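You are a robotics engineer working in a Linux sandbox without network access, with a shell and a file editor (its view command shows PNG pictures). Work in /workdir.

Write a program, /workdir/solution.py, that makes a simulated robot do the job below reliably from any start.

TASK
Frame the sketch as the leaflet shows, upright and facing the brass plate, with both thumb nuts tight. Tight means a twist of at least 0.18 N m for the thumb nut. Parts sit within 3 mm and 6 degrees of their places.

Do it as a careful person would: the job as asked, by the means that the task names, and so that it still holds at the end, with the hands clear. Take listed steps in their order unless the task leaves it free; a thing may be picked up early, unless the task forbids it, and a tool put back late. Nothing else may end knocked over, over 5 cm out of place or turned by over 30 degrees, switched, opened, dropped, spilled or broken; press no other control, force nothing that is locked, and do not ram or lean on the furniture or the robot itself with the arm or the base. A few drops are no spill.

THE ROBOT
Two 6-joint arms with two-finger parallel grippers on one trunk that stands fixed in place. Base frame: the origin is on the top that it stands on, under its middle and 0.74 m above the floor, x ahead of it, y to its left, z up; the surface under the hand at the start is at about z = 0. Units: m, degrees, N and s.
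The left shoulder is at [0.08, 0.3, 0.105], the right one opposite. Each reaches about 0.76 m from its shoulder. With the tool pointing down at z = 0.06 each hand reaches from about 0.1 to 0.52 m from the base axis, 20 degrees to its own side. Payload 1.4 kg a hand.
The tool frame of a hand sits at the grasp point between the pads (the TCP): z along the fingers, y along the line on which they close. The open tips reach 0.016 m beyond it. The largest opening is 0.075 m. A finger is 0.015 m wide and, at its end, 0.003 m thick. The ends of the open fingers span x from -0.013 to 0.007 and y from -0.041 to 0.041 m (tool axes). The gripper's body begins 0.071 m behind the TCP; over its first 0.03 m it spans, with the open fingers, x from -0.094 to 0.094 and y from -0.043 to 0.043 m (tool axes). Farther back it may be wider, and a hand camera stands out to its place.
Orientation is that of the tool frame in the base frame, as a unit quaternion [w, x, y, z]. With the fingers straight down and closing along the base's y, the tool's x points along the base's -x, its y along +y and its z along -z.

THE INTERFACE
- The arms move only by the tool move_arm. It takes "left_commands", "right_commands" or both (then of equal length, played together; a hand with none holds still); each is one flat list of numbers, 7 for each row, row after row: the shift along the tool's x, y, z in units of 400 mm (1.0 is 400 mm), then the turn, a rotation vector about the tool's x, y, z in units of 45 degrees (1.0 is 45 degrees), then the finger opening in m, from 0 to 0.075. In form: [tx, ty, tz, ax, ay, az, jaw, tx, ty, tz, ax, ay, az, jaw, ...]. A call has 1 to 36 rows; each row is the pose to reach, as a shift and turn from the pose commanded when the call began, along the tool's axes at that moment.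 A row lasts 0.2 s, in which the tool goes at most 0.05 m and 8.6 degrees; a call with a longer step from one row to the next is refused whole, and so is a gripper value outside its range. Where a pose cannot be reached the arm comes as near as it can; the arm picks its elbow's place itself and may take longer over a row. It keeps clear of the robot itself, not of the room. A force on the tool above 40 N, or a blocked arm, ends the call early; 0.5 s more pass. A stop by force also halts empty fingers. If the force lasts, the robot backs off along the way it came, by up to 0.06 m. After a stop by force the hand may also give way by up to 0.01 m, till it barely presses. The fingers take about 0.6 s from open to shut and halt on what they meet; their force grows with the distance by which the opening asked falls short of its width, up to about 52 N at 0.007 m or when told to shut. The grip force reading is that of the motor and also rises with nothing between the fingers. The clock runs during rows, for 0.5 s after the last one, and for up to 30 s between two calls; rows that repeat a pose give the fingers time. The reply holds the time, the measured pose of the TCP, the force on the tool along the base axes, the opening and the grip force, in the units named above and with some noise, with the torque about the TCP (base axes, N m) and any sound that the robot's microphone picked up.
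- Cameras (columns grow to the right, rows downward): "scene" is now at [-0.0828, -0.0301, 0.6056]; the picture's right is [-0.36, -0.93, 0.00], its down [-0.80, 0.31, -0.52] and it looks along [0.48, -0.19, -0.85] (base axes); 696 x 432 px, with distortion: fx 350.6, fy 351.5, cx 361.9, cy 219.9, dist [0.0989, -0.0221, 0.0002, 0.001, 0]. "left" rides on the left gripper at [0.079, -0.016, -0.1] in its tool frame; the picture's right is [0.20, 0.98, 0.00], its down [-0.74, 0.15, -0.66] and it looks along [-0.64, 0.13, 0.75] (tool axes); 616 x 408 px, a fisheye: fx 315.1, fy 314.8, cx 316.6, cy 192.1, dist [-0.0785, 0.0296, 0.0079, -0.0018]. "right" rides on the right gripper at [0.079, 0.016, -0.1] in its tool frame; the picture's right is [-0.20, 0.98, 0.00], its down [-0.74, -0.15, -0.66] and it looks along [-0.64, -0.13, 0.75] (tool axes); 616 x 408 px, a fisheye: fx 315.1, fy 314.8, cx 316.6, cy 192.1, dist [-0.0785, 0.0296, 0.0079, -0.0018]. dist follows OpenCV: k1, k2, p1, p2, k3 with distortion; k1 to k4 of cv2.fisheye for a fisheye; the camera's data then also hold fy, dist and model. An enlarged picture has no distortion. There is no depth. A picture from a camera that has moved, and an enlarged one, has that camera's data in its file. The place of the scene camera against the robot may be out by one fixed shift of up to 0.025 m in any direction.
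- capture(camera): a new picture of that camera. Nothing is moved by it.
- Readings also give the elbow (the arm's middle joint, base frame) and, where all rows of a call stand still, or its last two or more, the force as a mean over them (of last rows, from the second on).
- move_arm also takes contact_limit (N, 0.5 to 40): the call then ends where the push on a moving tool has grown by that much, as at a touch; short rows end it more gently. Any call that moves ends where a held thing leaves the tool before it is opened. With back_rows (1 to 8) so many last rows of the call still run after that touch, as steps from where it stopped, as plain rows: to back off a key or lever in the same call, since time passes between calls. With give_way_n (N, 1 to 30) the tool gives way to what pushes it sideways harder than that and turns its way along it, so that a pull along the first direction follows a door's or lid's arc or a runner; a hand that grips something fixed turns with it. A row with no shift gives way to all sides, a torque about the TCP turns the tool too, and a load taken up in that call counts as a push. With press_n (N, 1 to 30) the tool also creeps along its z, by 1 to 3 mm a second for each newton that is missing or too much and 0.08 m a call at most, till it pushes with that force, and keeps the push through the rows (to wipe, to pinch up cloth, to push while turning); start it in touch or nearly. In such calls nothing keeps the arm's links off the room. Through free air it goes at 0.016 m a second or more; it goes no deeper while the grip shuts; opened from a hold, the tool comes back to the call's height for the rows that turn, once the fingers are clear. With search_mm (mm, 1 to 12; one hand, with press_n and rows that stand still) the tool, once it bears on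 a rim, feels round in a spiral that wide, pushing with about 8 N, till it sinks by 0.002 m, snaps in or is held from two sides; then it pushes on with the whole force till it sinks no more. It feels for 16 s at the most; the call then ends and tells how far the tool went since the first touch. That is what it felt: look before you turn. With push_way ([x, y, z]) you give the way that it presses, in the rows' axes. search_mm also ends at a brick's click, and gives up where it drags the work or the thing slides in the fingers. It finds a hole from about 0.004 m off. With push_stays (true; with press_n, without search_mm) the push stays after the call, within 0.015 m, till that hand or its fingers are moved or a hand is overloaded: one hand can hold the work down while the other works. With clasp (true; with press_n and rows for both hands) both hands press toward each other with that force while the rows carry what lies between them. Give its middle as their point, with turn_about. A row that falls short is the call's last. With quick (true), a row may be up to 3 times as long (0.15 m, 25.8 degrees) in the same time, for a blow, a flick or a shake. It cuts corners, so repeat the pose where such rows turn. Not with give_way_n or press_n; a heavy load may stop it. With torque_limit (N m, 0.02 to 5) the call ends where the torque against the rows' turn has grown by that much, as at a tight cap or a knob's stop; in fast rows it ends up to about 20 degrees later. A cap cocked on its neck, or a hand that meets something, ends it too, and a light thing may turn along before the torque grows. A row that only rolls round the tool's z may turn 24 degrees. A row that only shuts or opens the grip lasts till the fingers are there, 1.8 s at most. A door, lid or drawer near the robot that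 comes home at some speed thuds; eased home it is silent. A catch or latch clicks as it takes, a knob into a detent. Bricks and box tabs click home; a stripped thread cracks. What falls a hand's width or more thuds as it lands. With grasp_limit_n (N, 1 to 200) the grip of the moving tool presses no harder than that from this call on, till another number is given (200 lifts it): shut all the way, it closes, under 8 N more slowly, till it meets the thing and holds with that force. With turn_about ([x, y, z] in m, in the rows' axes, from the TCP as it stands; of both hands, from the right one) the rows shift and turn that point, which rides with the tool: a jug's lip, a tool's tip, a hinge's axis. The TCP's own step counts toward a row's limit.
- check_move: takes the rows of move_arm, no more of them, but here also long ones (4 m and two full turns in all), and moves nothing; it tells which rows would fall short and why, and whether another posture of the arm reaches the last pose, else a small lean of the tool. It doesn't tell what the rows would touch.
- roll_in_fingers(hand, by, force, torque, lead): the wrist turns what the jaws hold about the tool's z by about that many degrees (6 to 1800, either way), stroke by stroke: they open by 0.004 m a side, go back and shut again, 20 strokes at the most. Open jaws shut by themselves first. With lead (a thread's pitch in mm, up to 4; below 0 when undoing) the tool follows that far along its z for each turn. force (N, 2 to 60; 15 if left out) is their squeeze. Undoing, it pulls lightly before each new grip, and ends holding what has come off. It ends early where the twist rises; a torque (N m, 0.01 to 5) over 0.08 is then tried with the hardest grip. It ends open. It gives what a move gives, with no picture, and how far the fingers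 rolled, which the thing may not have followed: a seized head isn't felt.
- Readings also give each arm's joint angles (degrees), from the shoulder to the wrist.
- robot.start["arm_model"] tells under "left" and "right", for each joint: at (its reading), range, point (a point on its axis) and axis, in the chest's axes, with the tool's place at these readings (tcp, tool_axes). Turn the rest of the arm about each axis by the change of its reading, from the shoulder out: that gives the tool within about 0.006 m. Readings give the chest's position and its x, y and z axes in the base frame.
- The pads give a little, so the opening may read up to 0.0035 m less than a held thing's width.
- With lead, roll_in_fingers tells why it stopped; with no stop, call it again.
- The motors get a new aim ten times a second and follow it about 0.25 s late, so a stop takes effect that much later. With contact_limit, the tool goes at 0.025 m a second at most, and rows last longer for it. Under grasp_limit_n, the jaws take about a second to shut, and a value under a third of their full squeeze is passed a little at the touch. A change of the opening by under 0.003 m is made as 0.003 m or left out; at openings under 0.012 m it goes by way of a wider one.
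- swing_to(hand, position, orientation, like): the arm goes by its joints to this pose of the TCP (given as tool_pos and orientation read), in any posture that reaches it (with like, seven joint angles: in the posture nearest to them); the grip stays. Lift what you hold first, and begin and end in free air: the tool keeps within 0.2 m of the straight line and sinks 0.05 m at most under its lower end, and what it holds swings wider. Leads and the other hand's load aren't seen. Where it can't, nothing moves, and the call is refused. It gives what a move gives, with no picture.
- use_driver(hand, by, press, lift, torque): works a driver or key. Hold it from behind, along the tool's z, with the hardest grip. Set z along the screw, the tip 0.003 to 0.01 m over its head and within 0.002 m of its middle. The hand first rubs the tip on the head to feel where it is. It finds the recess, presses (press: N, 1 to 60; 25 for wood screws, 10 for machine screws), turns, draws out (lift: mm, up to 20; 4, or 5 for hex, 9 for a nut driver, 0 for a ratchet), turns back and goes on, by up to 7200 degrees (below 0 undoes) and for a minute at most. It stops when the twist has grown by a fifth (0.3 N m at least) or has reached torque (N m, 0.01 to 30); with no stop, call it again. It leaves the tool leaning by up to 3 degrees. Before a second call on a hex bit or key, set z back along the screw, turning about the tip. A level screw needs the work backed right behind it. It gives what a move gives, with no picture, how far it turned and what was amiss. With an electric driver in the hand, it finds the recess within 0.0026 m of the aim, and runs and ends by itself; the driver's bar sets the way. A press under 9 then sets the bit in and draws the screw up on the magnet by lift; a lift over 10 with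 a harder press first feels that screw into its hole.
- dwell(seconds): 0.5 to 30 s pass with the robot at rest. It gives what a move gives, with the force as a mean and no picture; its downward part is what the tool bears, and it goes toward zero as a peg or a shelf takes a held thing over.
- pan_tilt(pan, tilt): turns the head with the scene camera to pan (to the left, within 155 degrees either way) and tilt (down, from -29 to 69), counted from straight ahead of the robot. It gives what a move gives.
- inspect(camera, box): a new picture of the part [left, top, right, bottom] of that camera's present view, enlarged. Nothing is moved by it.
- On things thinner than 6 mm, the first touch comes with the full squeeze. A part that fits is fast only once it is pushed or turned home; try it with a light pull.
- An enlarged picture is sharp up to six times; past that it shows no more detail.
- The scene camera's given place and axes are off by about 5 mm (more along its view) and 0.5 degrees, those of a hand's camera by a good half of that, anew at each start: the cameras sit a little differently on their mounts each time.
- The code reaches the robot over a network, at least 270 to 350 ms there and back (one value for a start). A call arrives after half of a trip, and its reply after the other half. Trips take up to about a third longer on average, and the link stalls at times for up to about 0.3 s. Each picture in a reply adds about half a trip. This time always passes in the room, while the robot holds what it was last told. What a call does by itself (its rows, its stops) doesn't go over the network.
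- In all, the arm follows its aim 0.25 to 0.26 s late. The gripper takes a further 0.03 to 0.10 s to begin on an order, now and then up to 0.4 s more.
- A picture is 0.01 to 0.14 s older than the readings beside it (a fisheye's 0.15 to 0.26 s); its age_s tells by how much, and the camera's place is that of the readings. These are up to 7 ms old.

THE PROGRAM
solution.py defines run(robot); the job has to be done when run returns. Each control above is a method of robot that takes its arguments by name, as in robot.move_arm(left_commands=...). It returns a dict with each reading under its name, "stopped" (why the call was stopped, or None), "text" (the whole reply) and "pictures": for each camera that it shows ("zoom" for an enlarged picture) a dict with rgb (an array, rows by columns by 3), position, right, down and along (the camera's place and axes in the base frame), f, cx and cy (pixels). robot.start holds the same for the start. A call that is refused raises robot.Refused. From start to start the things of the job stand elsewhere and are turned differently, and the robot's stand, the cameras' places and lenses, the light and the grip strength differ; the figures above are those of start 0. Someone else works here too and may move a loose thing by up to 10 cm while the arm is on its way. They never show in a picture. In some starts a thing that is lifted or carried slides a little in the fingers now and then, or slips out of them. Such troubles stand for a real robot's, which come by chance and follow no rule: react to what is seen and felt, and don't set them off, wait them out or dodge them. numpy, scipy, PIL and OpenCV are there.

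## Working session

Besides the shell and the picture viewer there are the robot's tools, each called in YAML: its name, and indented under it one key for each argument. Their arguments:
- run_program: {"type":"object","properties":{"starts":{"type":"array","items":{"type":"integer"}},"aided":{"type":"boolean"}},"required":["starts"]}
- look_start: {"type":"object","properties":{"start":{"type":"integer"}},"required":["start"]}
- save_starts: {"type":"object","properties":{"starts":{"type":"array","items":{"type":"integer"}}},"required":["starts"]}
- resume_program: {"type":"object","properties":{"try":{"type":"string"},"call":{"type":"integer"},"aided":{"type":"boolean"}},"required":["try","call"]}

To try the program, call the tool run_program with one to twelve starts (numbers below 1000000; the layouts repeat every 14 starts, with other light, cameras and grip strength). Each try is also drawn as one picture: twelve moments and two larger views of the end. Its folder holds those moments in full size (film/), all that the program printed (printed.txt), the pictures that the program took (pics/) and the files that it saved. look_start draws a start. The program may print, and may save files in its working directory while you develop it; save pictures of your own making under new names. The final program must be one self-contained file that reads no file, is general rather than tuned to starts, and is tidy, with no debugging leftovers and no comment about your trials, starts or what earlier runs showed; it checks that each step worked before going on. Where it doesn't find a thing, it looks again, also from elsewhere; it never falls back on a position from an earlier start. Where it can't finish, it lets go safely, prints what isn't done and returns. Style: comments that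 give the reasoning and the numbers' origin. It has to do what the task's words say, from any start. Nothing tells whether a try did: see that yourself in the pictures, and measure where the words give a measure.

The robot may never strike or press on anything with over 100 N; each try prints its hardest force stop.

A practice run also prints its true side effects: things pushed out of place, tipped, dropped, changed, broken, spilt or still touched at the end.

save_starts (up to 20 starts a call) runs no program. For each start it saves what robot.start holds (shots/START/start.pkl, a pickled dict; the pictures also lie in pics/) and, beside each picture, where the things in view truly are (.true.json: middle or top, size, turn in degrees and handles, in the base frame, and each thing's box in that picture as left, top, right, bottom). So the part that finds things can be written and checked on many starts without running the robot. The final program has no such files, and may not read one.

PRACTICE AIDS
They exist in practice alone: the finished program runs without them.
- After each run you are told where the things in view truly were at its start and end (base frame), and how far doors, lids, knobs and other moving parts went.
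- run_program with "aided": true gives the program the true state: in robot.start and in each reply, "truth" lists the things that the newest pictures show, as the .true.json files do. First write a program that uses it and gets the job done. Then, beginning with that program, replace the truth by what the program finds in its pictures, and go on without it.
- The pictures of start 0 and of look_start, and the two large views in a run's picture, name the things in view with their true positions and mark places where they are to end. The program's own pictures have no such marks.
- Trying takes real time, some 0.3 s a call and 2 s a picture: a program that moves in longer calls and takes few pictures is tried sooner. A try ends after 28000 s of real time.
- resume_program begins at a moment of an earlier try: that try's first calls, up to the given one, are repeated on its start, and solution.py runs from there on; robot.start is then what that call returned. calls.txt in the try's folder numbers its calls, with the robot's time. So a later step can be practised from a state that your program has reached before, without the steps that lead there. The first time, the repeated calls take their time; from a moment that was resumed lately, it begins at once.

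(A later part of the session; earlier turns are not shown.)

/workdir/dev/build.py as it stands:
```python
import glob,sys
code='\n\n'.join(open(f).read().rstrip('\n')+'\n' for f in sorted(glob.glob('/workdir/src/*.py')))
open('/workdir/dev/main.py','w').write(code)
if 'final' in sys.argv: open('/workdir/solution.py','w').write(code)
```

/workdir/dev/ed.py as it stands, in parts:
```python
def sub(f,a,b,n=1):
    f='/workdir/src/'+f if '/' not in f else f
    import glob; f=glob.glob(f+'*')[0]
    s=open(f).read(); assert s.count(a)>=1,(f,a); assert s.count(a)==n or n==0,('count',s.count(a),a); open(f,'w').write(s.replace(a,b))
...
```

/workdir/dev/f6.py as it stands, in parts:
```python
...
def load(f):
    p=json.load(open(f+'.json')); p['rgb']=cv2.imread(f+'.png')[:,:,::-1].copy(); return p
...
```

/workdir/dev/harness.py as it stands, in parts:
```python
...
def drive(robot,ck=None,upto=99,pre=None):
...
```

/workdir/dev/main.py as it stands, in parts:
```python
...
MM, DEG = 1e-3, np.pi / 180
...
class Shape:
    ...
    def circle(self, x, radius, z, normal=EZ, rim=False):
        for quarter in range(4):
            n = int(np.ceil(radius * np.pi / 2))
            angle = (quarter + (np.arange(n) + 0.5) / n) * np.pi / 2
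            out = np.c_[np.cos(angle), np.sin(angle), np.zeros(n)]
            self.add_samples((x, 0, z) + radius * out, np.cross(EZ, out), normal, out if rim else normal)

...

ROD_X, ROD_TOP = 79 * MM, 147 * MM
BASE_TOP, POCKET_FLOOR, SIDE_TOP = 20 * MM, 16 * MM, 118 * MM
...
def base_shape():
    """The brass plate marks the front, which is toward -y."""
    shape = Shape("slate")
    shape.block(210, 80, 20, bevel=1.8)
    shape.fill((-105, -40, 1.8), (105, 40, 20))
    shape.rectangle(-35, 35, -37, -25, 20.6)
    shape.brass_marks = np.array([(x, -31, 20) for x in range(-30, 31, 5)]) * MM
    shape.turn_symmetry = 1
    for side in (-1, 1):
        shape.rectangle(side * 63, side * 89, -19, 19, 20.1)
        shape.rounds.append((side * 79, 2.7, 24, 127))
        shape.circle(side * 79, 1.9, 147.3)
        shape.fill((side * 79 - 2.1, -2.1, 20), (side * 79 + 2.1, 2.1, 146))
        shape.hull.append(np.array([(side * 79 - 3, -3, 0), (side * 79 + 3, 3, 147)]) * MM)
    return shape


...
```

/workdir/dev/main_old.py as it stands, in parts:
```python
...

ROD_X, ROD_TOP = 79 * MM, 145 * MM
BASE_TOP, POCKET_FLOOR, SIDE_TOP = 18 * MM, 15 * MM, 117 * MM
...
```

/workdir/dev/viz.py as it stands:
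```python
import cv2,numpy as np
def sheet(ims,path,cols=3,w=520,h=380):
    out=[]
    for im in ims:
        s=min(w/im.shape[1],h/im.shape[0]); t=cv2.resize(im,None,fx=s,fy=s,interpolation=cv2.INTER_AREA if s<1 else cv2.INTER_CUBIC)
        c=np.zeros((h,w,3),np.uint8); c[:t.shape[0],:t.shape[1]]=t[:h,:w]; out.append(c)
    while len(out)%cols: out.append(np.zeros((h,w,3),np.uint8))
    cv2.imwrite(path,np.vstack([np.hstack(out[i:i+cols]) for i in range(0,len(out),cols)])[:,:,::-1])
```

```bash
cd /workdir && cat src/80_handling.py
```

```text
# ---------------------------------------------------------------- finding and handling the parts

class Unfinished(Exception):
    """The job can't go on."""


HOVER = 4 * MM   # the rocking stays within this


class Handler(Scene):
    # The hand's camera looks straight down from 0.37 m, with the hand well above everything.
    LOOKOUT = np.array([0, -20, 100, 86, -20, 100]) * DEG
    TURNS = np.array([-90, -55, -20, 15, 50])

    def go(self, goal):
        """To these readings by a clear way."""
        arm = self.arm
        held = arm.load and arm.load.seen_from(arm.tool)
        way = Room.now(self).route(arm.q, goal, arm.jaw if arm.load is None else arm.width, arm.load, held)
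        if way is None:
            raise Trouble("no clear way for the arm")
        arm.glide(*way, pace=1.0 if arm.load is None else 0.7)

    def survey(self, parts, turns):
        """Looks the table over with both cameras and finds those of the parts that aren't known."""
        arm, pictures = self.arm, []
        for turn in sorted(turns, reverse=bool(arm.q[0] > 0)):
            goal = self.LOOKOUT + turn * DEG * np.eye(6)[0]
            if pictures:
                arm.glide(goal)
            else:
                self.go(goal)
            if turn in (min(turns), max(turns)):
                pictures.append(self.overview(self.head))
                self.find([part for part in parts if part in (self.base, self.rail)], pictures, self.head, 1)
            pictures.append(self.overview(arm.camera))
        # Each part that is found takes its colour out of the search for the others.
        for camera, tries in ((self.head, 1), (self.head, 3), (arm.camera, 2), (arm.camera, 4)):
            self.find(parts, pictures, camera, tries)

    def set_bounds(self):
        corners = np.vstack([part.corners() for part in self.parts()])
        self.bounds = np.array([corners[:, 0].max() + 0.015, max(0.13, corners[:, 1].max() + 0.06)])

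    def take_stock(self):
        """Someone may have moved a thing. Whatever isn't in its place is searched for."""
        for part in self.loose:
            if part.parent is self.table:
                whole = len(Match.all_in_view(part.shape, part.seen_from(self.head)))
                if len(self.in_view(self.head, part)) > 0.4 * whole and not self.still_there(self.head, part):
                    part.parent = None
        for turns in (self.TURNS, self.TURNS + 17):
            if self.arm.load is None and not all(part.found for part in self.loose):
                self.survey(self.loose, turns)

    def still_there(self, camera, part):
        """Looks for the part where it was, and then a little wider."""
        for wider in (False, True):
            if wider and part.parent is self.table:
                part.loosen(spread((5, 5, 0), (0, 0, 5)), pose(part.pose[:3, :3].T))
            if self.look(camera, part) is not False:
                return True
        return False

    def find(self, parts, pictures, camera, tries):
        for part in parts:
            for spot, rest in [] if part.found else self.candidates(part, pictures)[:tries]:
                if (camera is self.head or self.view_from_above(part, spot @ rest)) and self.confirm(part, spot, rest, camera):
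                    if part is self.rack:
                        self.find_sheets()
                    break

    def find_sheets(self):
        """The rack's front is the long side toward the robot."""
        rack = self.rack
        if rack.pose[:2, 1] @ rack.pose[:2, 3] < 0:
            rack.hand_to(self.table, twin=spin(2, np.pi))
        for sheet in self.sheets:
            if sheet.parent in (None, rack):
                self.expect_in_rack(sheet)

    def expect_in_rack(self, sheet):
        """The sketch has the back slot and the pane the front one. They lean in them by about 3 degrees."""
        slot = shift(0, (1 - self.sheets.index(sheet)) * SLOT_PITCH, SLOT_FLOOR)
        sheet.put(self.rack, slot @ spin(0, -3 * DEG), spread((1, 0.7, 0.2), (2.5, 0.1, 0.4)))

    def view_from_above(self, part, M):
        """Brings the hand's camera to where it sees a part at the pose M."""
        arm = self.arm
        middle = apply(M, [part.shape.size * EZ / 2])[0]
        # What lies straight ahead of the fingers is in the clear part of the picture.
        turn, lean, sway = np.mgrid[0:360:15, -45:31:15, -40:41:20].reshape(3, -1) * DEG
        aimed = pose(p=middle) @ spin(2, turn) @ spin(1, lean) @ spin(0, sway) @ DOWN
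        views = np.concatenate([aimed @ shift(z=-distance) for distance in (0.14, 0.115, 0.09)])
        q = arm.tool.readings_for(views)
        eyes = (views @ arm.camera.local)[:, :3, 3]
        costs = abs(norm((eyes - middle)[:, :2]) - 0.11) * 20 + norm(q - arm.q) / 3
        room = Room.now(self).changed({part: M})
        for i in sorted(np.nonzero(range_left(q) > 3 * DEG)[0], key=costs.__getitem__):
            blocked = any(behind_boxes(apply(inv(N), [middle]), apply(inv(N), eyes[i]), other.shape.hull)[0]
                          for other, N in room.places.items() if other is not part)
            if not blocked and room.clearance(q[i], arm.jaw) > 0.025:
                self.go(q[i])
                return True
        return False

    # -- taking and moving

    def tool_for(self, M):
        """The tool's pose that gives the held part the pose M."""
        return M @ self.arm.tool.seen_from(self.arm.load)

    def readings_for(self, M):
        q = self.arm.tool.readings_for(M)
        if range_left(q) < -1 * DEG:
            raise Trouble("a pose is out of reach")
        return np.clip(q, Q_LOW, Q_HIGH)

    def make_sure(self, part, camera=None):
        if not self.still_there(camera or self.arm.camera, part):
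            (self.rack if part.parent is self.rack else part).parent = None
            raise Trouble(f"the {part.name} isn't where it was")

    def take(self, part, carry):
        """Grips the part and lifts it."""
        arm, tool, grip = self.arm, self.arm.tool, carry.grip
        part.hand_to(part.parent, carry.twin)
        arm.jaw = part.opening
        self.go(self.readings_for(shift(z=part.lift) @ part.pose @ grip.pose))
        self.make_sure(part)
        arm.straight(part.pose @ grip.pose)
        log("down", fmt(inv(part.pose @ grip.pose) @ tool.pose))
        self.make_sure(part)
        part.hand_to(tool)
        arm.set_jaw(0)
        log("width", arm.width, arm.reply["right_grasp_force"])
        if not -4.5 * MM < arm.width - grip.width < 3 * MM or arm.width < 1 * MM:
            raise Trouble(f"the fingers missed the {part.name}")
        arm.load = part
        self.squeeze(part, grip)
        arm.straight(shift(z=part.lift) @ tool.pose)
        self.check_hold()

    def squeeze(self, part, grip):
        """The pads centre the part and turn it flat against them."""
        slopes = (adjoint(inv(grip.pose)) / spread(0.3, 0.5)[:, None])[[1, 3, 5]]
        part.loosen(spread(2, 2.5))
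        self.belief.update(part, self.arm.tool, lambda M: (slopes @ unstep(grip.pose @ M), slopes))

    def check_hold(self, *others):
        """Measures anew how the part lies in the fingers, since it may slide along the pads at any time."""
        arm, part = self.arm, self.arm.load
        for slide in (1, 3):
            part.loosen(spread((2.5 * slide, 0.1, 2.5 * slide), (0.15, 1.5 * slide, 0.15)), arm.tool.seen_from(part))
            if self.look(arm.camera, part, *others) is not False:
                return
        raise Trouble(f"the {part.name} isn't in the fingers as it was")

    def watch(self, *targets):
        """Measures the held part and what it is to go into, from the hand and from the head."""
        self.check_hold(*targets)
        self.look(self.head, self.arm.load, *targets)

    def aim(self, part_pose, point, tolerance, *targets):
        """Holds the part so that a dip takes it through the pose part_pose(), with its point within the tolerance."""
        arm, part = self.arm, self.arm.load

        def goal():
            q = self.readings_for(self.tool_for(part_pose()))
            q[1] += HOVER / arm.point_slopes(apply(part_pose(), point))[2, 1]
            return q, arm.tool.frames(q)[6] @ part.seen_from(arm.tool)

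        def miss():
            return apply(inv(goal()[1]) @ part.pose, point) - point

        def aimed(slack):
            turn = unstep(inv(goal()[1]) @ part.pose)[3:]
            return (abs(miss()) < slack * np.array(tolerance)).all(), (abs(turn) < slack * np.array([0.6, 0.8, 0.3]) * DEG).all()

        for _ in range(5):
            for _ in range(4):
                if aimed(1)[1]:
                    # The wrist is left as it is, and the big joints alone bring the point to its place.
                    change = np.linalg.solve(arm.point_slopes(apply(part.pose, point))[:, :3], -part.pose[:3, :3] @ miss())
                    arm.settle(arm.q + np.r_[change, 0, 0, 0], joints=3)
                else:
                    arm.settle(goal()[0])
                log("  settled", miss() / MM, fmt(inv(goal()[1]) @ part.pose), arm.trim / DEG)
                if all(aimed(1)):
                    break
            self.watch(*targets)
            log("  watched", miss() / MM, fmt(inv(goal()[1]) @ part.pose), np.sqrt(np.diag(part.doubt(targets[0]))) / spread(1, 1))
            if all(aimed(1.4)):
                return

    def let_go(self, parent, width=None):
        """Opens the fingers and draws them straight up."""
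        arm, part = self.arm, self.arm.load
        part.hand_to(parent)
        arm.load = None
        arm.set_jaw(width or part.opening)
        arm.rise(part.lift)

    def set_down(self, goal):
        """Puts the held part on the table."""
        arm, part = self.arm, self.arm.load
        self.go(self.readings_for(self.tool_for(shift(z=part.lift) @ goal)))
        self.check_hold()
        arm.straight(self.tool_for(shift(z=-2 * MM) @ goal), mm_a_row=4)
        log("on spot", fmt(inv(goal) @ part.pose))
        self.let_go(self.table)
        part.put(self.table, on_table(*part.pose[:2, 3], heading(part.pose[:3, 0])), spread((2, 2, 0.1), (0.05, 0.05, 2)))
        self.make_sure(part)

    def put_aside(self, part, room):
        carry = plan_stopover(room, part, pick_costs(Room.now(self), part, part.pose), np.zeros((1, len(part.grips))))
        if carry is None:
            raise Trouble(f"the {part.name} can't be put aside")
        self.take(part, carry)
        self.set_down(carry.goal)

    def fetch(self, part, goals, rise):
        """Takes the part so that it can be lowered onto one of the goals, which is returned.
        Where no grip suits both places, it is put down on the way and taken anew."""
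        for _ in range(3):
            room = Room.now(self)
            # The fingers are meant to come near the sheets that are in the frame.
            framed = [sheet for sheet in self.sheets if sheet.parent is self.base]
            picks, places = pick_costs(room, part, part.pose), grip_costs(room.changed({}, framed), part, goals, rise)
            # After a setback, chance helps to choose another way.
            picks = picks + np.random.default_rng(self.setbacks).uniform(0, self.setbacks, picks.shape)
            carry = best_carry(part, picks, places, goals)
            stopover = plan_stopover(room, part, picks, places) if carry.cost > 5 else None
            log("plan", carry.cost, fmt(carry.grip.pose), stopover and (stopover.cost, fmt(stopover.grip.pose), fmt(stopover.goal)))
            if np.isfinite(carry.cost) and (stopover is None or carry.cost < stopover.cost + 2):
                self.take(part, carry)
                return carry.goal
            if stopover is None:
                break
            self.take(part, stopover)
            self.set_down(stopover.goal)
        raise Trouble(f"the {part.name} can't be taken so that it fits")
```

```bash
cd /workdir && cat src/90_job.py; cat dev/harness.py dev/ed.py dev/map.py; cat solution.py
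```

```text
# ---------------------------------------------------------------- the leaflet's steps

LEAD = 1 * MM
TIGHT = 0.27   # N m as read; a fifth of that is the wrist's own friction, which leaves well over the 0.18 asked for


class Framer(Handler):
    def lower(self, seat, height, **options):
        self.arm.straight(self.tool_for(self.base.pose @ shift(z=height) @ seat), **options)
        log("lowered to", height / MM, fmt(inv(shift(z=height) @ seat) @ self.arm.load.seen_from(self.base)))

    def bring(self, part, seats, rise):
        """Takes the part to above one of the seats, and returns which."""
        arm, goals = self.arm, self.base.pose @ np.array(seats)
        if arm.load is part:
            best = range_left(arm.tool.readings_for(self.tool_for(shift(z=rise) @ goals))).argmax()
        else:
            best = norm((goals - self.fetch(part, goals, rise)).reshape(-1, 16)).argmin()
        self.go(self.readings_for(self.tool_for(shift(z=rise + 8 * MM) @ goals[best])))
        return seats[best]

    def enter(self, level, feet, tolerance, depth, *targets, tilt=0.0):
        """Gets the held part's feet, its holes or corners, onto the rods or into the grooves.
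        level() is its pose as they just arrive there. Tilted, it enters with one foot after the other."""
        arm, part = self.arm, self.arm.load
        feet = np.array(sorted(feet, key=lambda foot: norm(apply(level(), foot) - arm.foot)))
        # Its first foot keeps 0.7 mm inward, which leaves the second one room when the tilt is gone.
        way = np.sign(feet[0, 0]) * (tilt > 0)
        tilted = pose(p=feet[0] - way * 0.7 * MM * EX) @ spin(1, way * tilt) @ pose(p=-feet[0])

        def offsets():
            return apply(inv(level()) @ part.pose, feet) - feet

        self.make_sure(self.base, self.head)
        self.watch(*targets)
        for _ in range(5):
            self.aim(lambda: level() @ tilted, feet[0], np.array(tolerance) * MM, *targets)
            log("before", offsets().ravel() / MM)
            arm.dip(apply(part.pose, feet), offsets()[:, 2] + depth)
            log("dipped", offsets().ravel() / MM, fmt(inv(level()) @ part.pose))
            self.watch(*targets)
            log("  seen", offsets().ravel() / MM, fmt(inv(level()) @ part.pose))
            if (offsets()[:, 2] < -depth / 2).all() and (norm(offsets()[:, :2]) < 3 * MM).all():
                return
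            arm.straight(self.tool_for(shift(z=HOVER + 2 * MM) @ level() @ tilted))
        raise Trouble(f"the {part.name} doesn't go in")

    def over_rods(self, seat):
        return lambda: self.base.pose @ shift(z=ROD_TOP - seat[2, 3]) @ seat

    def over_grooves(self, seat):
        """The sides have some play, so a sheet goes by their grooves rather than by the base."""
        def level():
            ends = [apply(side.seen_from(self.base), (-5 * MM, seat[1, 3] * side.local[0, 0], 102 * MM)) for side in self.sides]
            left, right = sorted(ends, key=lambda end: end[0])
            return self.base.pose @ shift(*(left + right)[:2] / 2, SIDE_TOP) @ spin(2, heading(right - left))
        return level

    def sits(self, part, seat):
        """Looks with both cameras whether the part is in its seat."""
        part.put(self.base, seat, spread((0.7, 0.7, 1.5), (0.4, 0.4, 1.5)))
        seen = [self.look(camera, part, self.base) for camera in (self.arm.camera, self.head)]
        log("seated", seen, fmt(inv(seat) @ part.seen_from(self.base)))
        return True in seen and (abs(unstep(inv(seat) @ part.seen_from(self.base))) < spread(2.2, 4)).all()

    def press_home(self, seat):
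        """Lowers the held part until it rests. It may catch on a rim, and then gets another try."""
        part = self.arm.load
        for _ in range(4):
            self.lower(seat, -2 * MM, mm_a_row=3)
            self.watch(self.base)
            log("pressed", fmt(inv(seat) @ part.seen_from(self.base)))
            if (inv(seat) @ part.seen_from(self.base))[2, 3] < 2.2 * MM:
                return
            self.lower(seat, 9 * MM)
        raise Trouble(f"the {part.name} doesn't go home")

    def leave(self, seat, width=None):
        part = self.arm.load
        self.let_go(self.base, width)
        if not self.sits(part, seat):
            raise Unfinished(f"the {part.name} doesn't sit right")

    def next_of(self, parts):
        """The one in the hand, or else the easiest to take of those that aren't in the frame."""
        left = [part for part in parts if part.found and part.parent is not self.base]
        if not left:
            raise Trouble(f"no {parts[0].name} is to be seen")
        if self.arm.load in left:
            return self.arm.load
        return min(left, key=lambda part: pick_costs(Room.now(self), part, part.pose).min())

    def place_base(self):
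        """Puts the base where the arm reaches every seat well, which it seldom does where the base is found."""
        base = self.next_of([self.base])
        site, blockers = plan_site(self)
        if site is None:
            raise Trouble("there is no good place to build the frame")
        for part in blockers:
            self.put_aside(part, Room.now(self).changed({Part(Belief(), "site", base.shape): site}))
        if not np.allclose(site, base.pose, atol=2 * MM):
            self.set_down(self.fetch(base, [site], base.lift))

    def fit_side(self, end):
        seat = self.bring(self.next_of(self.sides), [SIDE_SEATS[end]], SIDE_RISE)
        self.enter(self.over_rods(seat), [HOLE_X * EX], (0.8, 0.8, 2), 8 * MM, self.base)
        for height in (0.07, 0.015):
            self.lower(seat, height)
            self.check_hold()
        self.press_home(seat)
        self.leave(seat)

    def fit_sheet(self, sheet, seat):
        self.bring(self.next_of([sheet]), [seat], SHEET_RISE)
        self.enter(self.over_grooves(seat), np.outer((-70 * MM, 70 * MM), EX), (0.8, 0.4, 2), 9 * MM,
                   *self.sides, self.base, tilt=3.5 * DEG)
        self.lower(seat, 0.06)
        self.check_hold()
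        # Only the fingers' thin ends fit between two sheets, and there is no room to open them far.
        self.lower(seat, 5 * MM)
        self.leave(seat, 7 * MM)

    def fit_rail(self):
        seat = self.bring(self.next_of([self.rail]), [RAIL_SEAT @ twin for twin in self.rail.shape.twins], RAIL_RISE)
        self.enter(self.over_rods(seat), np.outer((-ROD_X, ROD_X), EX), (0.8, 0.7, 2), 8 * MM,
                   self.base, *self.sides, tilt=2 * DEG)
        self.press_home(seat)
        self.leave(seat)

    def start_nut(self, end):
        """The nut slides 9 mm down the rod before its thread takes."""
        nut = self.next_of(self.nuts)
        seat = self.bring(nut, [NUT_SEATS[end] @ twin for twin in nut.shape.twins], NUT_RISE)
        self.enter(self.over_rods(seat), [np.zeros(3)], (0.6, 0.6, 2), 9 * MM, self.base, self.rail)
        self.let_go(self.base)
        nut.put(self.base, shift(z=6 * MM) @ NUT_SEATS[end], spread((0.4, 0.4, 1.5), (0.5, 0.5, 0)))
        self.make_sure(nut)
        log("nut on", fmt(nut.seen_from(self.base)))

    def tighten_nut(self, end):
        """Turns the nut stroke by stroke about its rod, and feels for the twist."""
        arm, base, seat = self.arm, self.base, NUT_SEATS[end]
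        nut = next(nut for nut in self.nuts if nut.parent is base and nut.local[0, 3] * end > 0)

        def gap():
            return nut.seen_from(base)[2, 3] - seat[2, 3]

        def hands(angles, above=0.0):
            return base.pose @ shift(z=gap() + above) @ seat @ spin(2, angles) @ NUT_GRIPS[0].pose

        def turn(start, stop, above=0.0, **options):
            angles = np.linspace(start, stop, int(abs(stop - start) / (7 * DEG)) + 2)[1:]
            arm.follow(np.clip(arm.tool.readings_for(hands(angles, above)), Q_LOW, Q_HIGH), **options)

        # The longest stroke within the joints' range, clockwise from above.
        angles = heading((base.pose @ seat)[:3, 3] - arm.foot) - heading(base.pose[:3, 0]) + np.arange(85, -86, -5) * DEG
        q = arm.tool.readings_for(hands(angles))
        fine = (range_left(q) > 2 * DEG) & (Room.now(self, without=[nut, self.rail]).changed({}, [base]).clearance(q, 0.038) > 4 * MM)
        stroke = max((list(run) for ok, run in itertools.groupby(range(len(q)), fine.__getitem__) if ok), key=len, default=[])
        if len(stroke) < 8:
            raise Trouble("there is no room to turn the thumb nut")
        first, last = angles[stroke[0]], angles[stroke[-1]]
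        log("stroke", (first - last) / DEG)

        arm.jaw = 0.038
        self.go(self.readings_for(hands((first + last) / 2, 0.025)))
        self.make_sure(nut)
        arm.straight(hands((first + last) / 2))
        angle, twists = (first + last) / 2, [0.0]
        for _ in range(int(10 * 2 * np.pi / (first - last))):   # six turns bring it down
            turn(angle, first)
            base.loosen(spread((0.3, 0.3, 0), (0, 0, 0.2)))
            nut.loosen(spread((0, 0, 0.3), 0))
            seen = self.look(arm.camera, nut, self.rail)
            log("nut", seen, fmt(nut.seen_from(base)))
            arm.set_jaw(0)
            if abs(arm.width - 0.0245) > 3 * MM:
                raise Trouble("the fingers missed the thumb nut")
            angle = first
            while angle > last + 1 * DEG and sum(twists[-2:]) < 2 * TIGHT:
                # Once it bears on the rail the twist grows by 0.01 N m a degree, so the rest goes in short steps.
                goal = max(last, angle - 10 * DEG) if twists[-1] > 0.1 else last
                try:
                    turn(angle, goal, -1 * MM, **({} if twists[-1] > 0.1 else {"torque_limit": 0.2}))
                    twists.append(arm.reply["right_torque"][2])
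                except Stopped:
                    twists.append(0.15)
                    goal = angle + wrap(heading((inv(base.pose) @ arm.tool.pose @ inv(NUT_GRIPS[0].pose))[:3, 0]) - angle + np.pi / 2) - np.pi / 2
                log("  turned", round((first - goal) / DEG), twists[-1], arm.width)
                angle = goal
            nut.local = shift(z=-LEAD * (first - angle) / (2 * np.pi)) @ nut.local
            arm.set_jaw(0.038)
            if sum(twists[-2:]) >= 2 * TIGHT:
                break
        else:
            raise Trouble("the thumb nut doesn't get tight")
        arm.rise(0.03)
        arm.settle(arm.wanted)
        base.loosen(spread((1.5, 1.5, 0), (0, 0, 1.5)))
        self.make_sure(base, self.head)
        if not self.sits(nut, seat):
            raise Unfinished("a thumb nut is tight before it is down")

    # -- setbacks

    def recover(self):
        """Gets the hand clear, with the part if it still has it."""
        arm = self.arm
        if arm.load is not None and arm.width > 1 * MM:
            foot = arm.load.corners()[:, 2].min()
            near = self.base.found and arm.load is not self.base and cdist(arm.load.corners()[:, :2], self.base.corners()[:, :2]).min() < 0.05
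            arm.rise(max((ROD_TOP + 0.01 if near else 0.05) - foot, 1 * MM))
            return
        arm.load = None
        for part in self.parts():
            if part.parent is arm.tool:
                part.parent = None
        arm.set_jaw(max(arm.jaw, arm.width + 6 * MM))
        arm.rise(0.06)

    def attempt(self, step, *arguments):
        for self.setbacks in range(6):
            try:
                if self.setbacks:
                    self.recover()
                self.take_stock()
                return step(*arguments)
            except Trouble as trouble:
                print(f"{trouble}; trying again")
                log("TROUBLE", trouble)
        raise Unfinished("too many setbacks")

    def look_round(self):
        self.overview(self.head)
        self.arm.glide(self.arm.q - np.array([0, 30, 0, 0, 0, 0]) * DEG)
        self.take_stock()
        self.set_bounds()

    def steps(self):
        """In the leaflet's order. The base's end -1 is the far one, which is easier done first."""
        return [("base", self.place_base), ("first side", self.fit_side, -1), ("second side", self.fit_side, 1),
                *[(sheet.name, self.fit_sheet, sheet, seat) for sheet, seat in zip(self.sheets, SHEET_SEATS)],
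                ("top rail", self.fit_rail),
                ("first thumb nut", self.start_nut, -1), ("tightening it", self.tighten_nut, -1),
                ("second thumb nut", self.start_nut, 1), ("tightening it", self.tighten_nut, 1)]
"""dev wrapper: logs to log.txt, saves overlays, checkpoints"""
import sys,pickle,time,os,traceback
sys.path.insert(0,'/workdir/dev')
import main; from main import *; from dbg import overlay
np.set_printoptions(suppress=True,linewidth=200,precision=2)
class St: calls=0; t0=time.time(); pics=0; truth={}; f=None; n=0; sim=0
def log(*a):
    if St.f is None: St.f=open('log.txt','a')
    print('[%d %.0fs]'%(St.calls,time.time()-St.t0),*a,file=St.f,flush=True)
main.log=log
class Rob:
    def __init__(s,r): s.r=r; s.start=r.start; s.Refused=r.Refused
    def __getattr__(s,n):
        if n.startswith('__') or n=='r': raise AttributeError(n)
        def f(**k):
            o=getattr(s.r,n)(**k); St.calls+=1
            if o.get('truth'): St.truth=o['truth']
            if n not in('capture','inspect'):
                t=o['text']
                if o.get('stopped') or n not in('move_arm',) or 'sound' in t or 'hear' in t: log(n,'|',o.get('stopped'),'|',' ; '.join(l for l in t.split('\n') if not l.startswith(('left_','right_','chest','head','time')))[:400])
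            return o
        return f
    def __reduce__(s): return (int,())
def fmt(M):
    d=unstep(M); return '%s %s'%(np.round(d[:3]/MM,1),np.round(d[3:]/DEG,1))
main.fmt=fmt
def save(m,tag):
    os.makedirs('ov',exist_ok=True); St.n+=1
    cv2.imwrite('ov/%04d_%02d_%s.jpg'%(St.calls,St.n%100,tag.replace(' ','')),overlay(m)[:,:,::-1],[1,88])
_bm=main.best_match; _me=Scene.measure; _cf=Scene.confirm
def bm(p,sh,M,S,h):
    m=_bm(p,sh,M,S,h); St.m=m; St.M=M; St.h=h
    if m is not None: St.all.append(m)
    with open('cases.pkl','ab') as f: pickle.dump(dict(call=St.calls,lens={k:v for k,v in p.data.items() if k!='rgb'},colour=p.camera.table_colour,name=St.name,M=M,S=S,cells=[c.cell_contents for c in h.__closure__]),f)
    return m
St.all=[]; main.best_match=bm
def me(s,pic,part):
    St.all=[]; St.name=part.name; r=_me(s,pic,part); m=St.m
    if m is None: log('   see',pic.camera.name,part.name,'-')
    else: log('   see',pic.camera.name,part.name,r,'n%d q%.2f s%.0f c%.2f'%(len(m.points),m.quality,m.surprise,m.colour_share(St.h)),fmt(inv(St.M)@m.M)); save(m,pic.camera.name+'_'+part.name)
    return r
def cf(s,part,spot,rest,cam):
    St.all=[]; St.name=part.name; r=_cf(s,part,spot,rest,cam); A=sorted(St.all,key=lambda m:-m.explained*(1+m.marks_seen()))
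    log('  confirm',cam.name,part.name,r,fmt(spot),'rest',np.round(rest[2,:3]),' '.join('e%.0f/q%.2f/s%.0f/c%.2f'%(m.explained,m.quality,m.surprise,m.colour_share(St.h)) for m in A[:4]))
    if A: save(A[0],'cf_'+cam.name+'_'+part.name)
    return r
Scene.measure=me; Scene.confirm=cf
def checkpoint(job,name):
    with open('ck_%d_%s.pkl'%(St.calls,name),'wb') as f: pickle.dump((St.calls,job),f)
    log('CHECKPOINT',name)
main.checkpoint=checkpoint
def restore(path,robot):
    St.calls,job=pickle.load(open(path,'rb')); r=Rob(robot)
    job.robot=job.arm.robot=job.idle_arm.robot=r
    return job
def report(job):
    for p in job.loose+job.sheets:
        if p.found: M=p.pose; log('   at',p.name,np.round(apply(M,[p.shape.size*EZ/2])[0]/MM,1),'yaw %.1f'%(heading(M[:3,0])/DEG),'up',np.round(M[2,:3],2))
        else: log('   MISSING',p.name)
    t=job.arm.tool; x=job.belief.x; log('   cal',x[t.offset]/DEG,x[t.sag]/DEG,x[t.foot]/spread(1,1),x[job.arm.camera.block]/spread(1,1),x[job.head.block]/spread(1,1))
def refresh(job):
    """give a restored job the present shapes and grips"""
    class R: start=pickle.load(open('/workdir/shots/0/start.pkl','rb'))
    new=type(job)(R)
    for a,b in zip(job.loose+job.sheets,new.loose+new.sheets):
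        for k,v in b.__dict__.items():
            if k in('shape','grips','opening','lift','mass') or k not in a.__dict__: setattr(a,k,v)
    for a,b in((job,new),(job.arm,new.arm)):
        for k,v in b.__dict__.items():
            if k not in a.__dict__: setattr(a,k,v)
    return job
_rs=restore
def restore(path,robot):
    j=_rs(path,robot); j.__class__=getattr(main,'Framer',Handler); return refresh(j)
def drive(robot,ck=None,upto=99,pre=None):
    if ck: j=restore('/workdir/runs/'+ck,robot)
    else:
        j=Framer(Rob(robot)); j.look_round(); j.done=0; report(j); checkpoint(j,'survey')
    if pre: pre(j)
    try:
        for i,(name,*st) in enumerate(j.steps()):
            if j.done<=i<upto:
                log('STEP',name); j.attempt(*st); j.done=i+1; checkpoint(j,'s%d'%j.done)
        log('DONE')
    except Unfinished as e: log('UNFINISHED',e)
    except Exception: log('CRASH',traceback.format_exc())
    return j
def sub(f,a,b,n=1):
    f='/workdir/src/'+f if '/' not in f else f
    import glob; f=glob.glob(f+'*')[0]
    s=open(f).read(); assert s.count(a)>=1,(f,a); assert s.count(a)==n or n==0,('count',s.count(a),a); open(f,'w').write(s.replace(a,b))
def cut(f,a,b,new):
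    """replace from start of a up to (not incl.) b; b=None -> end"""
    import glob; f=glob.glob('/workdir/src/'+f+'*')[0]
    s=open(f).read(); i=s.index(a); k=len(s) if b is None else s.index(b,i+1); open(f,'w').write(s[:i]+new+s[k:])
import pickle,numpy as np,cv2,sys
sys.path.insert(0,'/workdir/dev')
from viz import sheet
L=pickle.load(open('/workdir/dev/layouts.pkl','rb'))
def px(p): return (int(170-p[1]*450),int(290-p[0]*450))
ims=[]
for k in range(14):
    im=np.full((330,450,3),240,np.uint8)
    for t in L[k]:
        c=np.array(t['centre'][:2]); s=t['size']; a=np.radians(t['yaw'])
        l,w=s[0],s[1]
        if t['tilt']>45: l,w=s[2],s[0]; a+=np.pi/2
        u=np.array([np.cos(a),np.sin(a)]); v=np.array([-u[1],u[0]])
        P=np.array([px(c+i*u*l/2+j*v*w/2) for i,j in((1,1),(1,-1),(-1,-1),(-1,1))])
        col={'frame base':(60,60,90),'frame side':(200,60,0),'top rail':(150,90,0),'thumb nut':(220,180,0)}.get(t['name'],(0,150,0))
        cv2.polylines(im,[P],True,col,2)
        if t['name']=='frame base': cv2.circle(im,px(c-v*.03),4,(220,180,0),-1)
        if t['name']=='frame side' and t['tilt']<45: cv2.line(im,px(c),px(c-u*.03),(255,0,0),1)
    cv2.circle(im,px((.06,-.3)),int(.058*450),(0,0,0),1);cv2.circle(im,px((.06,-.3)),int(.275*450),(180,180,180),1); cv2.circle(im,px((0,0)),int(.058*450),(0,0,0),1)
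    cv2.putText(im,str(k),(5,20),0,.7,(0,0,0),2); ims.append(im)
sheet(ims,'/tmp/a.png',4,450,330)
import sys; sys.path.insert(0,'/workdir/dev')
from harness import *
def run(robot):
    drive(robot)
```

```bash
cd /workdir && python - <<'E'
import sys; sys.path.insert(0,'dev')
from ed import *
sub('20','ROD_X, ROD_TOP = 79 * MM, 147 * MM','ROD_X, ROD_TOP = 79 * MM, 145 * MM')
sub('20','shape.circle(side * 79, 1.9, 147.3)','shape.circle(side * 79, 1.9, 145.5)')
sub('20','(side * 79 + 2.1, 2.1, 146))','(side * 79 + 2.1, 2.1, 144.5))')
sub('20','(side * 79 + 3, 3, 147)]','(side * 79 + 3, 3, 146)]')
E
python dev/build.py; python dev/map.py; cat dev/l dev/ll dev/v; ls runs | tail -8; python - <<'E'
import pickle
L=pickle.load(open('/workdir/dev/layouts.pkl','rb'))
for t in L[0]: print(t)
E
```

```text
#!/bin/bash
# show log of the newest run (or given)
d=${1:-$(ls -d /workdir/runs/* | tail -1)}; cat $d/log.txt
#!/bin/bash
# newest log from the first line matching $1, without good 'see' lines
d=$(ls -d /workdir/runs/${2:-}* | tail -1); awk -v p="${1:-.}" '$0~p{f=1} f' $d/log.txt | grep -v "see .* True\|see .* -$" | cut -c1-190
#!/usr/bin/env python
# montage of overlay files matching patterns in a run: v RUN cols size pat...
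import sys,glob,cv2; sys.path.insert(0,'/workdir/dev')
from viz import sheet
r=sorted(glob.glob('/workdir/runs/'+sys.argv[1]+'*'))[-1]; cols=int(sys.argv[2]); w=int(sys.argv[3]); ims=[]
for p in sys.argv[4:]:
    for f in sorted(glob.glob(r+'/ov/'+p+'*') or glob.glob(r+'/'+p+'*.png')or glob.glob(r+'/'+p+'*.jpg')):
        im=cv2.imread(f)[:,:,::-1].copy(); cv2.putText(im,f.split('/')[-1][:-4],(4,18),0,.6,(255,255,0),2); ims.append(im)
sheet(ims[-cols*4:],'/tmp/a.png',cols,w,int(w*.8)); print(len(ims))
024_start8
025_start8
026_start8
027_start8
028_start0
028_start4
028_start5
028_start8
{'name': 'frame base', 'centre': [0.248, -0.14, 0.073], 'size': [0.21, 0.08, 0.145], 'yaw': -89.0, 'tilt': 0, 'foot_top_z': [0.0, 0.145]}
{'name': 'frame side', 'centre': [0.163, -0.452, 0.051], 'size': [0.024, 0.036, 0.102], 'yaw': -73.0, 'tilt': 0, 'foot_top_z': [0.0, 0.102]}
{'name': 'frame side', 'centre': [0.151, -0.144, 0.018], 'size': [0.024, 0.036, 0.102], 'yaw': 126.0, 'tilt': 90, 'foot_top_z': [0.0, 0.036]}
{'name': 'ball and cone sketch', 'centre': [0.419, -0.072, 0.053], 'size': [0.14, 0.003, 0.096], 'yaw': -84.0, 'tilt': 3, 'foot_top_z': [0.005, 0.101], 'box': [-21, 72, 19, 115]}
{'name': 'window mount', 'centre': [0.379, -0.076, 0.053], 'size': [0.14, 0.003, 0.096], 'yaw': -84.0, 'tilt': 3, 'foot_top_z': [0.005, 0.101], 'box': [-9, 39, 7, 55]}
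{'name': 'acrylic pane', 'centre': [0.34, -0.08, 0.053], 'size': [0.14, 0.003, 0.096], 'yaw': -84.0, 'tilt': 3, 'foot_top_z': [0.005, 0.101]}
{'name': 'top rail', 'centre': [0.186, 0.103, 0.007], 'size': [0.184, 0.036, 0.014], 'yaw': -9.0, 'tilt': 0, 'foot_top_z': [0.0, 0.014], 'box': [38, -114, 120, -48]}
{'name': 'thumb nut', 'centre': [0.113, -0.113, 0.009], 'size': [0.026, 0.026, 0.018], 'yaw': -145.0, 'tilt': 0, 'foot_top_z': [0.0, 0.018]}
{'name': 'thumb nut', 'centre': [0.361, -0.305, 0.009], 'size': [0.026, 0.026, 0.018], 'yaw': 15.0, 'tilt': 0, 'foot_top_z': [0.0, 0.018]}
{'name': 'manikin chest', 'centre': [0.351, 0.31, 0.05], 'size': [0.094, 0.034, 0.071], 'yaw': -90.0, 'tilt': 0, 'foot_top_z': [0.014, 0.085], 'box': [277, 3, 448, 77]}
{'name': 'manikin forearm', 'centre': [0.281, 0.277, 0.052], 'size': [0.015, 0.015, 0.076], 'yaw': -90.0, 'tilt': 0, 'foot_top_z': [0.014, 0.09], 'box': [316, -117, 356, -74]}
{'name': 'manikin forearm', 'centre': [0.281, 0.347, 0.052], 'size': [0.015, 0.015, 0.076], 'yaw': -90.0, 'tilt': 0, 'foot_top_z': [0.014, 0.09], 'box': [421, -80, 517, -22]}
{'name': 'manikin thigh', 'centre': [0.351, 0.425, 0.05], 'size': [0.024, 0.024, 0.071], 'yaw': -90.0, 'tilt': 0, 'foot_top_z': [0.014, 0.085], 'box': [489, 59, 556, 124]}
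{'name': 'peg board', 'centre': [0.283, 0.35, 0.021], 'size': [0.2, 0.18, 0.042], 'yaw': -90.0, 'tilt': 0, 'foot_top_z': [0.0, 0.042], 'box': [260, -150, 653, 135]}
{'name': 'manikin shin', 'centre': [0.288, 0.425, 0.05], 'size': [0.02, 0.02, 0.071], 'yaw': -90.0, 'tilt': 0, 'foot_top_z': [0.014, 0.085], 'box': [513, -21, 602, 46]}
{'name': 'manikin upper arm', 'centre': [0.213, 0.313, 0.033], 'size': [0.072, 0.018, 0.027], 'yaw': -90.0, 'tilt': 4, 'foot_top_z': [0.018, 0.049]}
```

View /tmp/a.png

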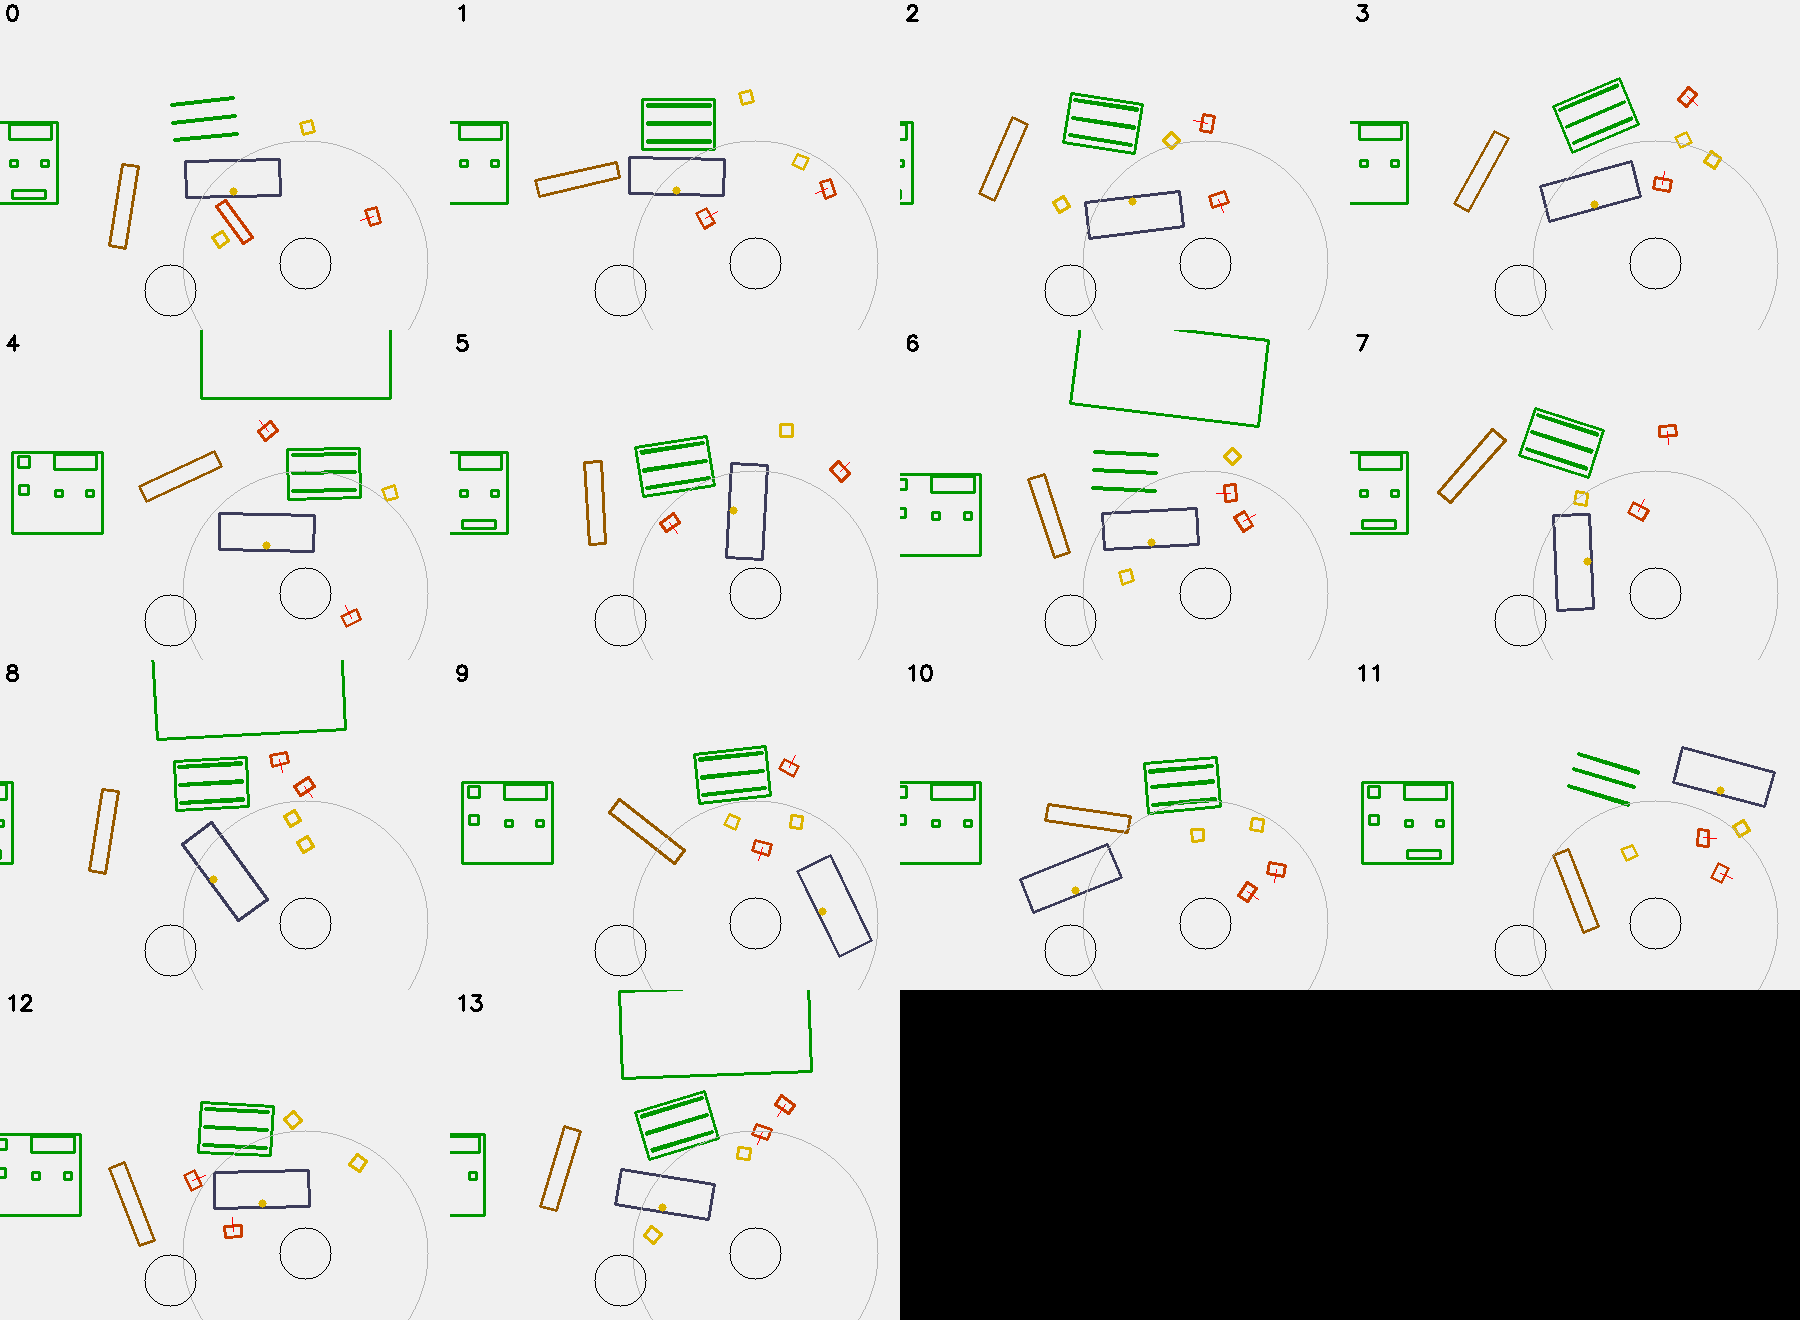

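```bash
cd /workdir && ls runs/*/ck_*survey* ; ls runs | tr '\n' ' '; ls runs/028_start0; cat runs/028_start0/printed.txt | head -40; ls dev
```

```text
runs/012_start0/ck_32_survey.pkl
runs/013_start0/ck_24_survey.pkl
runs/013_start13/ck_25_survey.pkl
runs/013_start5/ck_21_survey.pkl
runs/013_start9/ck_23_survey.pkl
runs/014_start8/ck_33_survey.pkl
runs/015_start8/ck_21_survey.pkl
runs/020_start8/ck_21_survey.pkl
runs/028_start0/ck_23_survey.pkl
runs/028_start4/ck_23_survey.pkl
runs/028_start5/ck_23_survey.pkl
runs/028_start8/ck_21_survey.pkl
002_start2 003_start0 004_start0 005_start12 006_start12 007_start0 008_start0 009_start0 010_start0 011_start0 012_start0 013_start0 013_start13 013_start5 013_start9 014_start8 015_start8 016_start8 017_start8 018_start8 019_start8 020_start8 021_start8 022_start8 023_start8 024_start8 025_start8 026_start8 027_start8 028_start0 028_start4 028_start5 028_start8 calls.txt
cases.pkl
ck_23_survey.pkl
film
film.png
log.txt
ov
pics
printed.txt
solution.py
there is no good place to build the frame; trying again
there is no good place to build the frame; trying again
there is no good place to build the frame; trying again
there is no good place to build the frame; trying again
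there is no good place to build the frame; trying again
there is no good place to build the frame; trying again
__pycache__
b1.py
b2.py
build.py
ctl.py
dbg.py
ed.py
f1.py
f2.py
f3.py
f4.py
f5.py
f6.py
geo.py
harness.py
k1.py
k2.py
k3.py
l
layouts.pkl
ll
main.py
main_old.py
map.py
n1.py
n2.py
resid.py
rob.py
t1.py
t10.py
t11.py
t12.py
t2.py
t3.py
t4.py
t5.py
t6.py
t7.py
t8.py
t9.py
trk.py
v
viz.py
```

```bash
cd /workdir && cat > solution.py <<'E'
import sys; sys.path.insert(0,'/workdir/dev')
from harness import *
def run(robot):
    drive(robot,upto=0)
E
```

```text
(no output)
```

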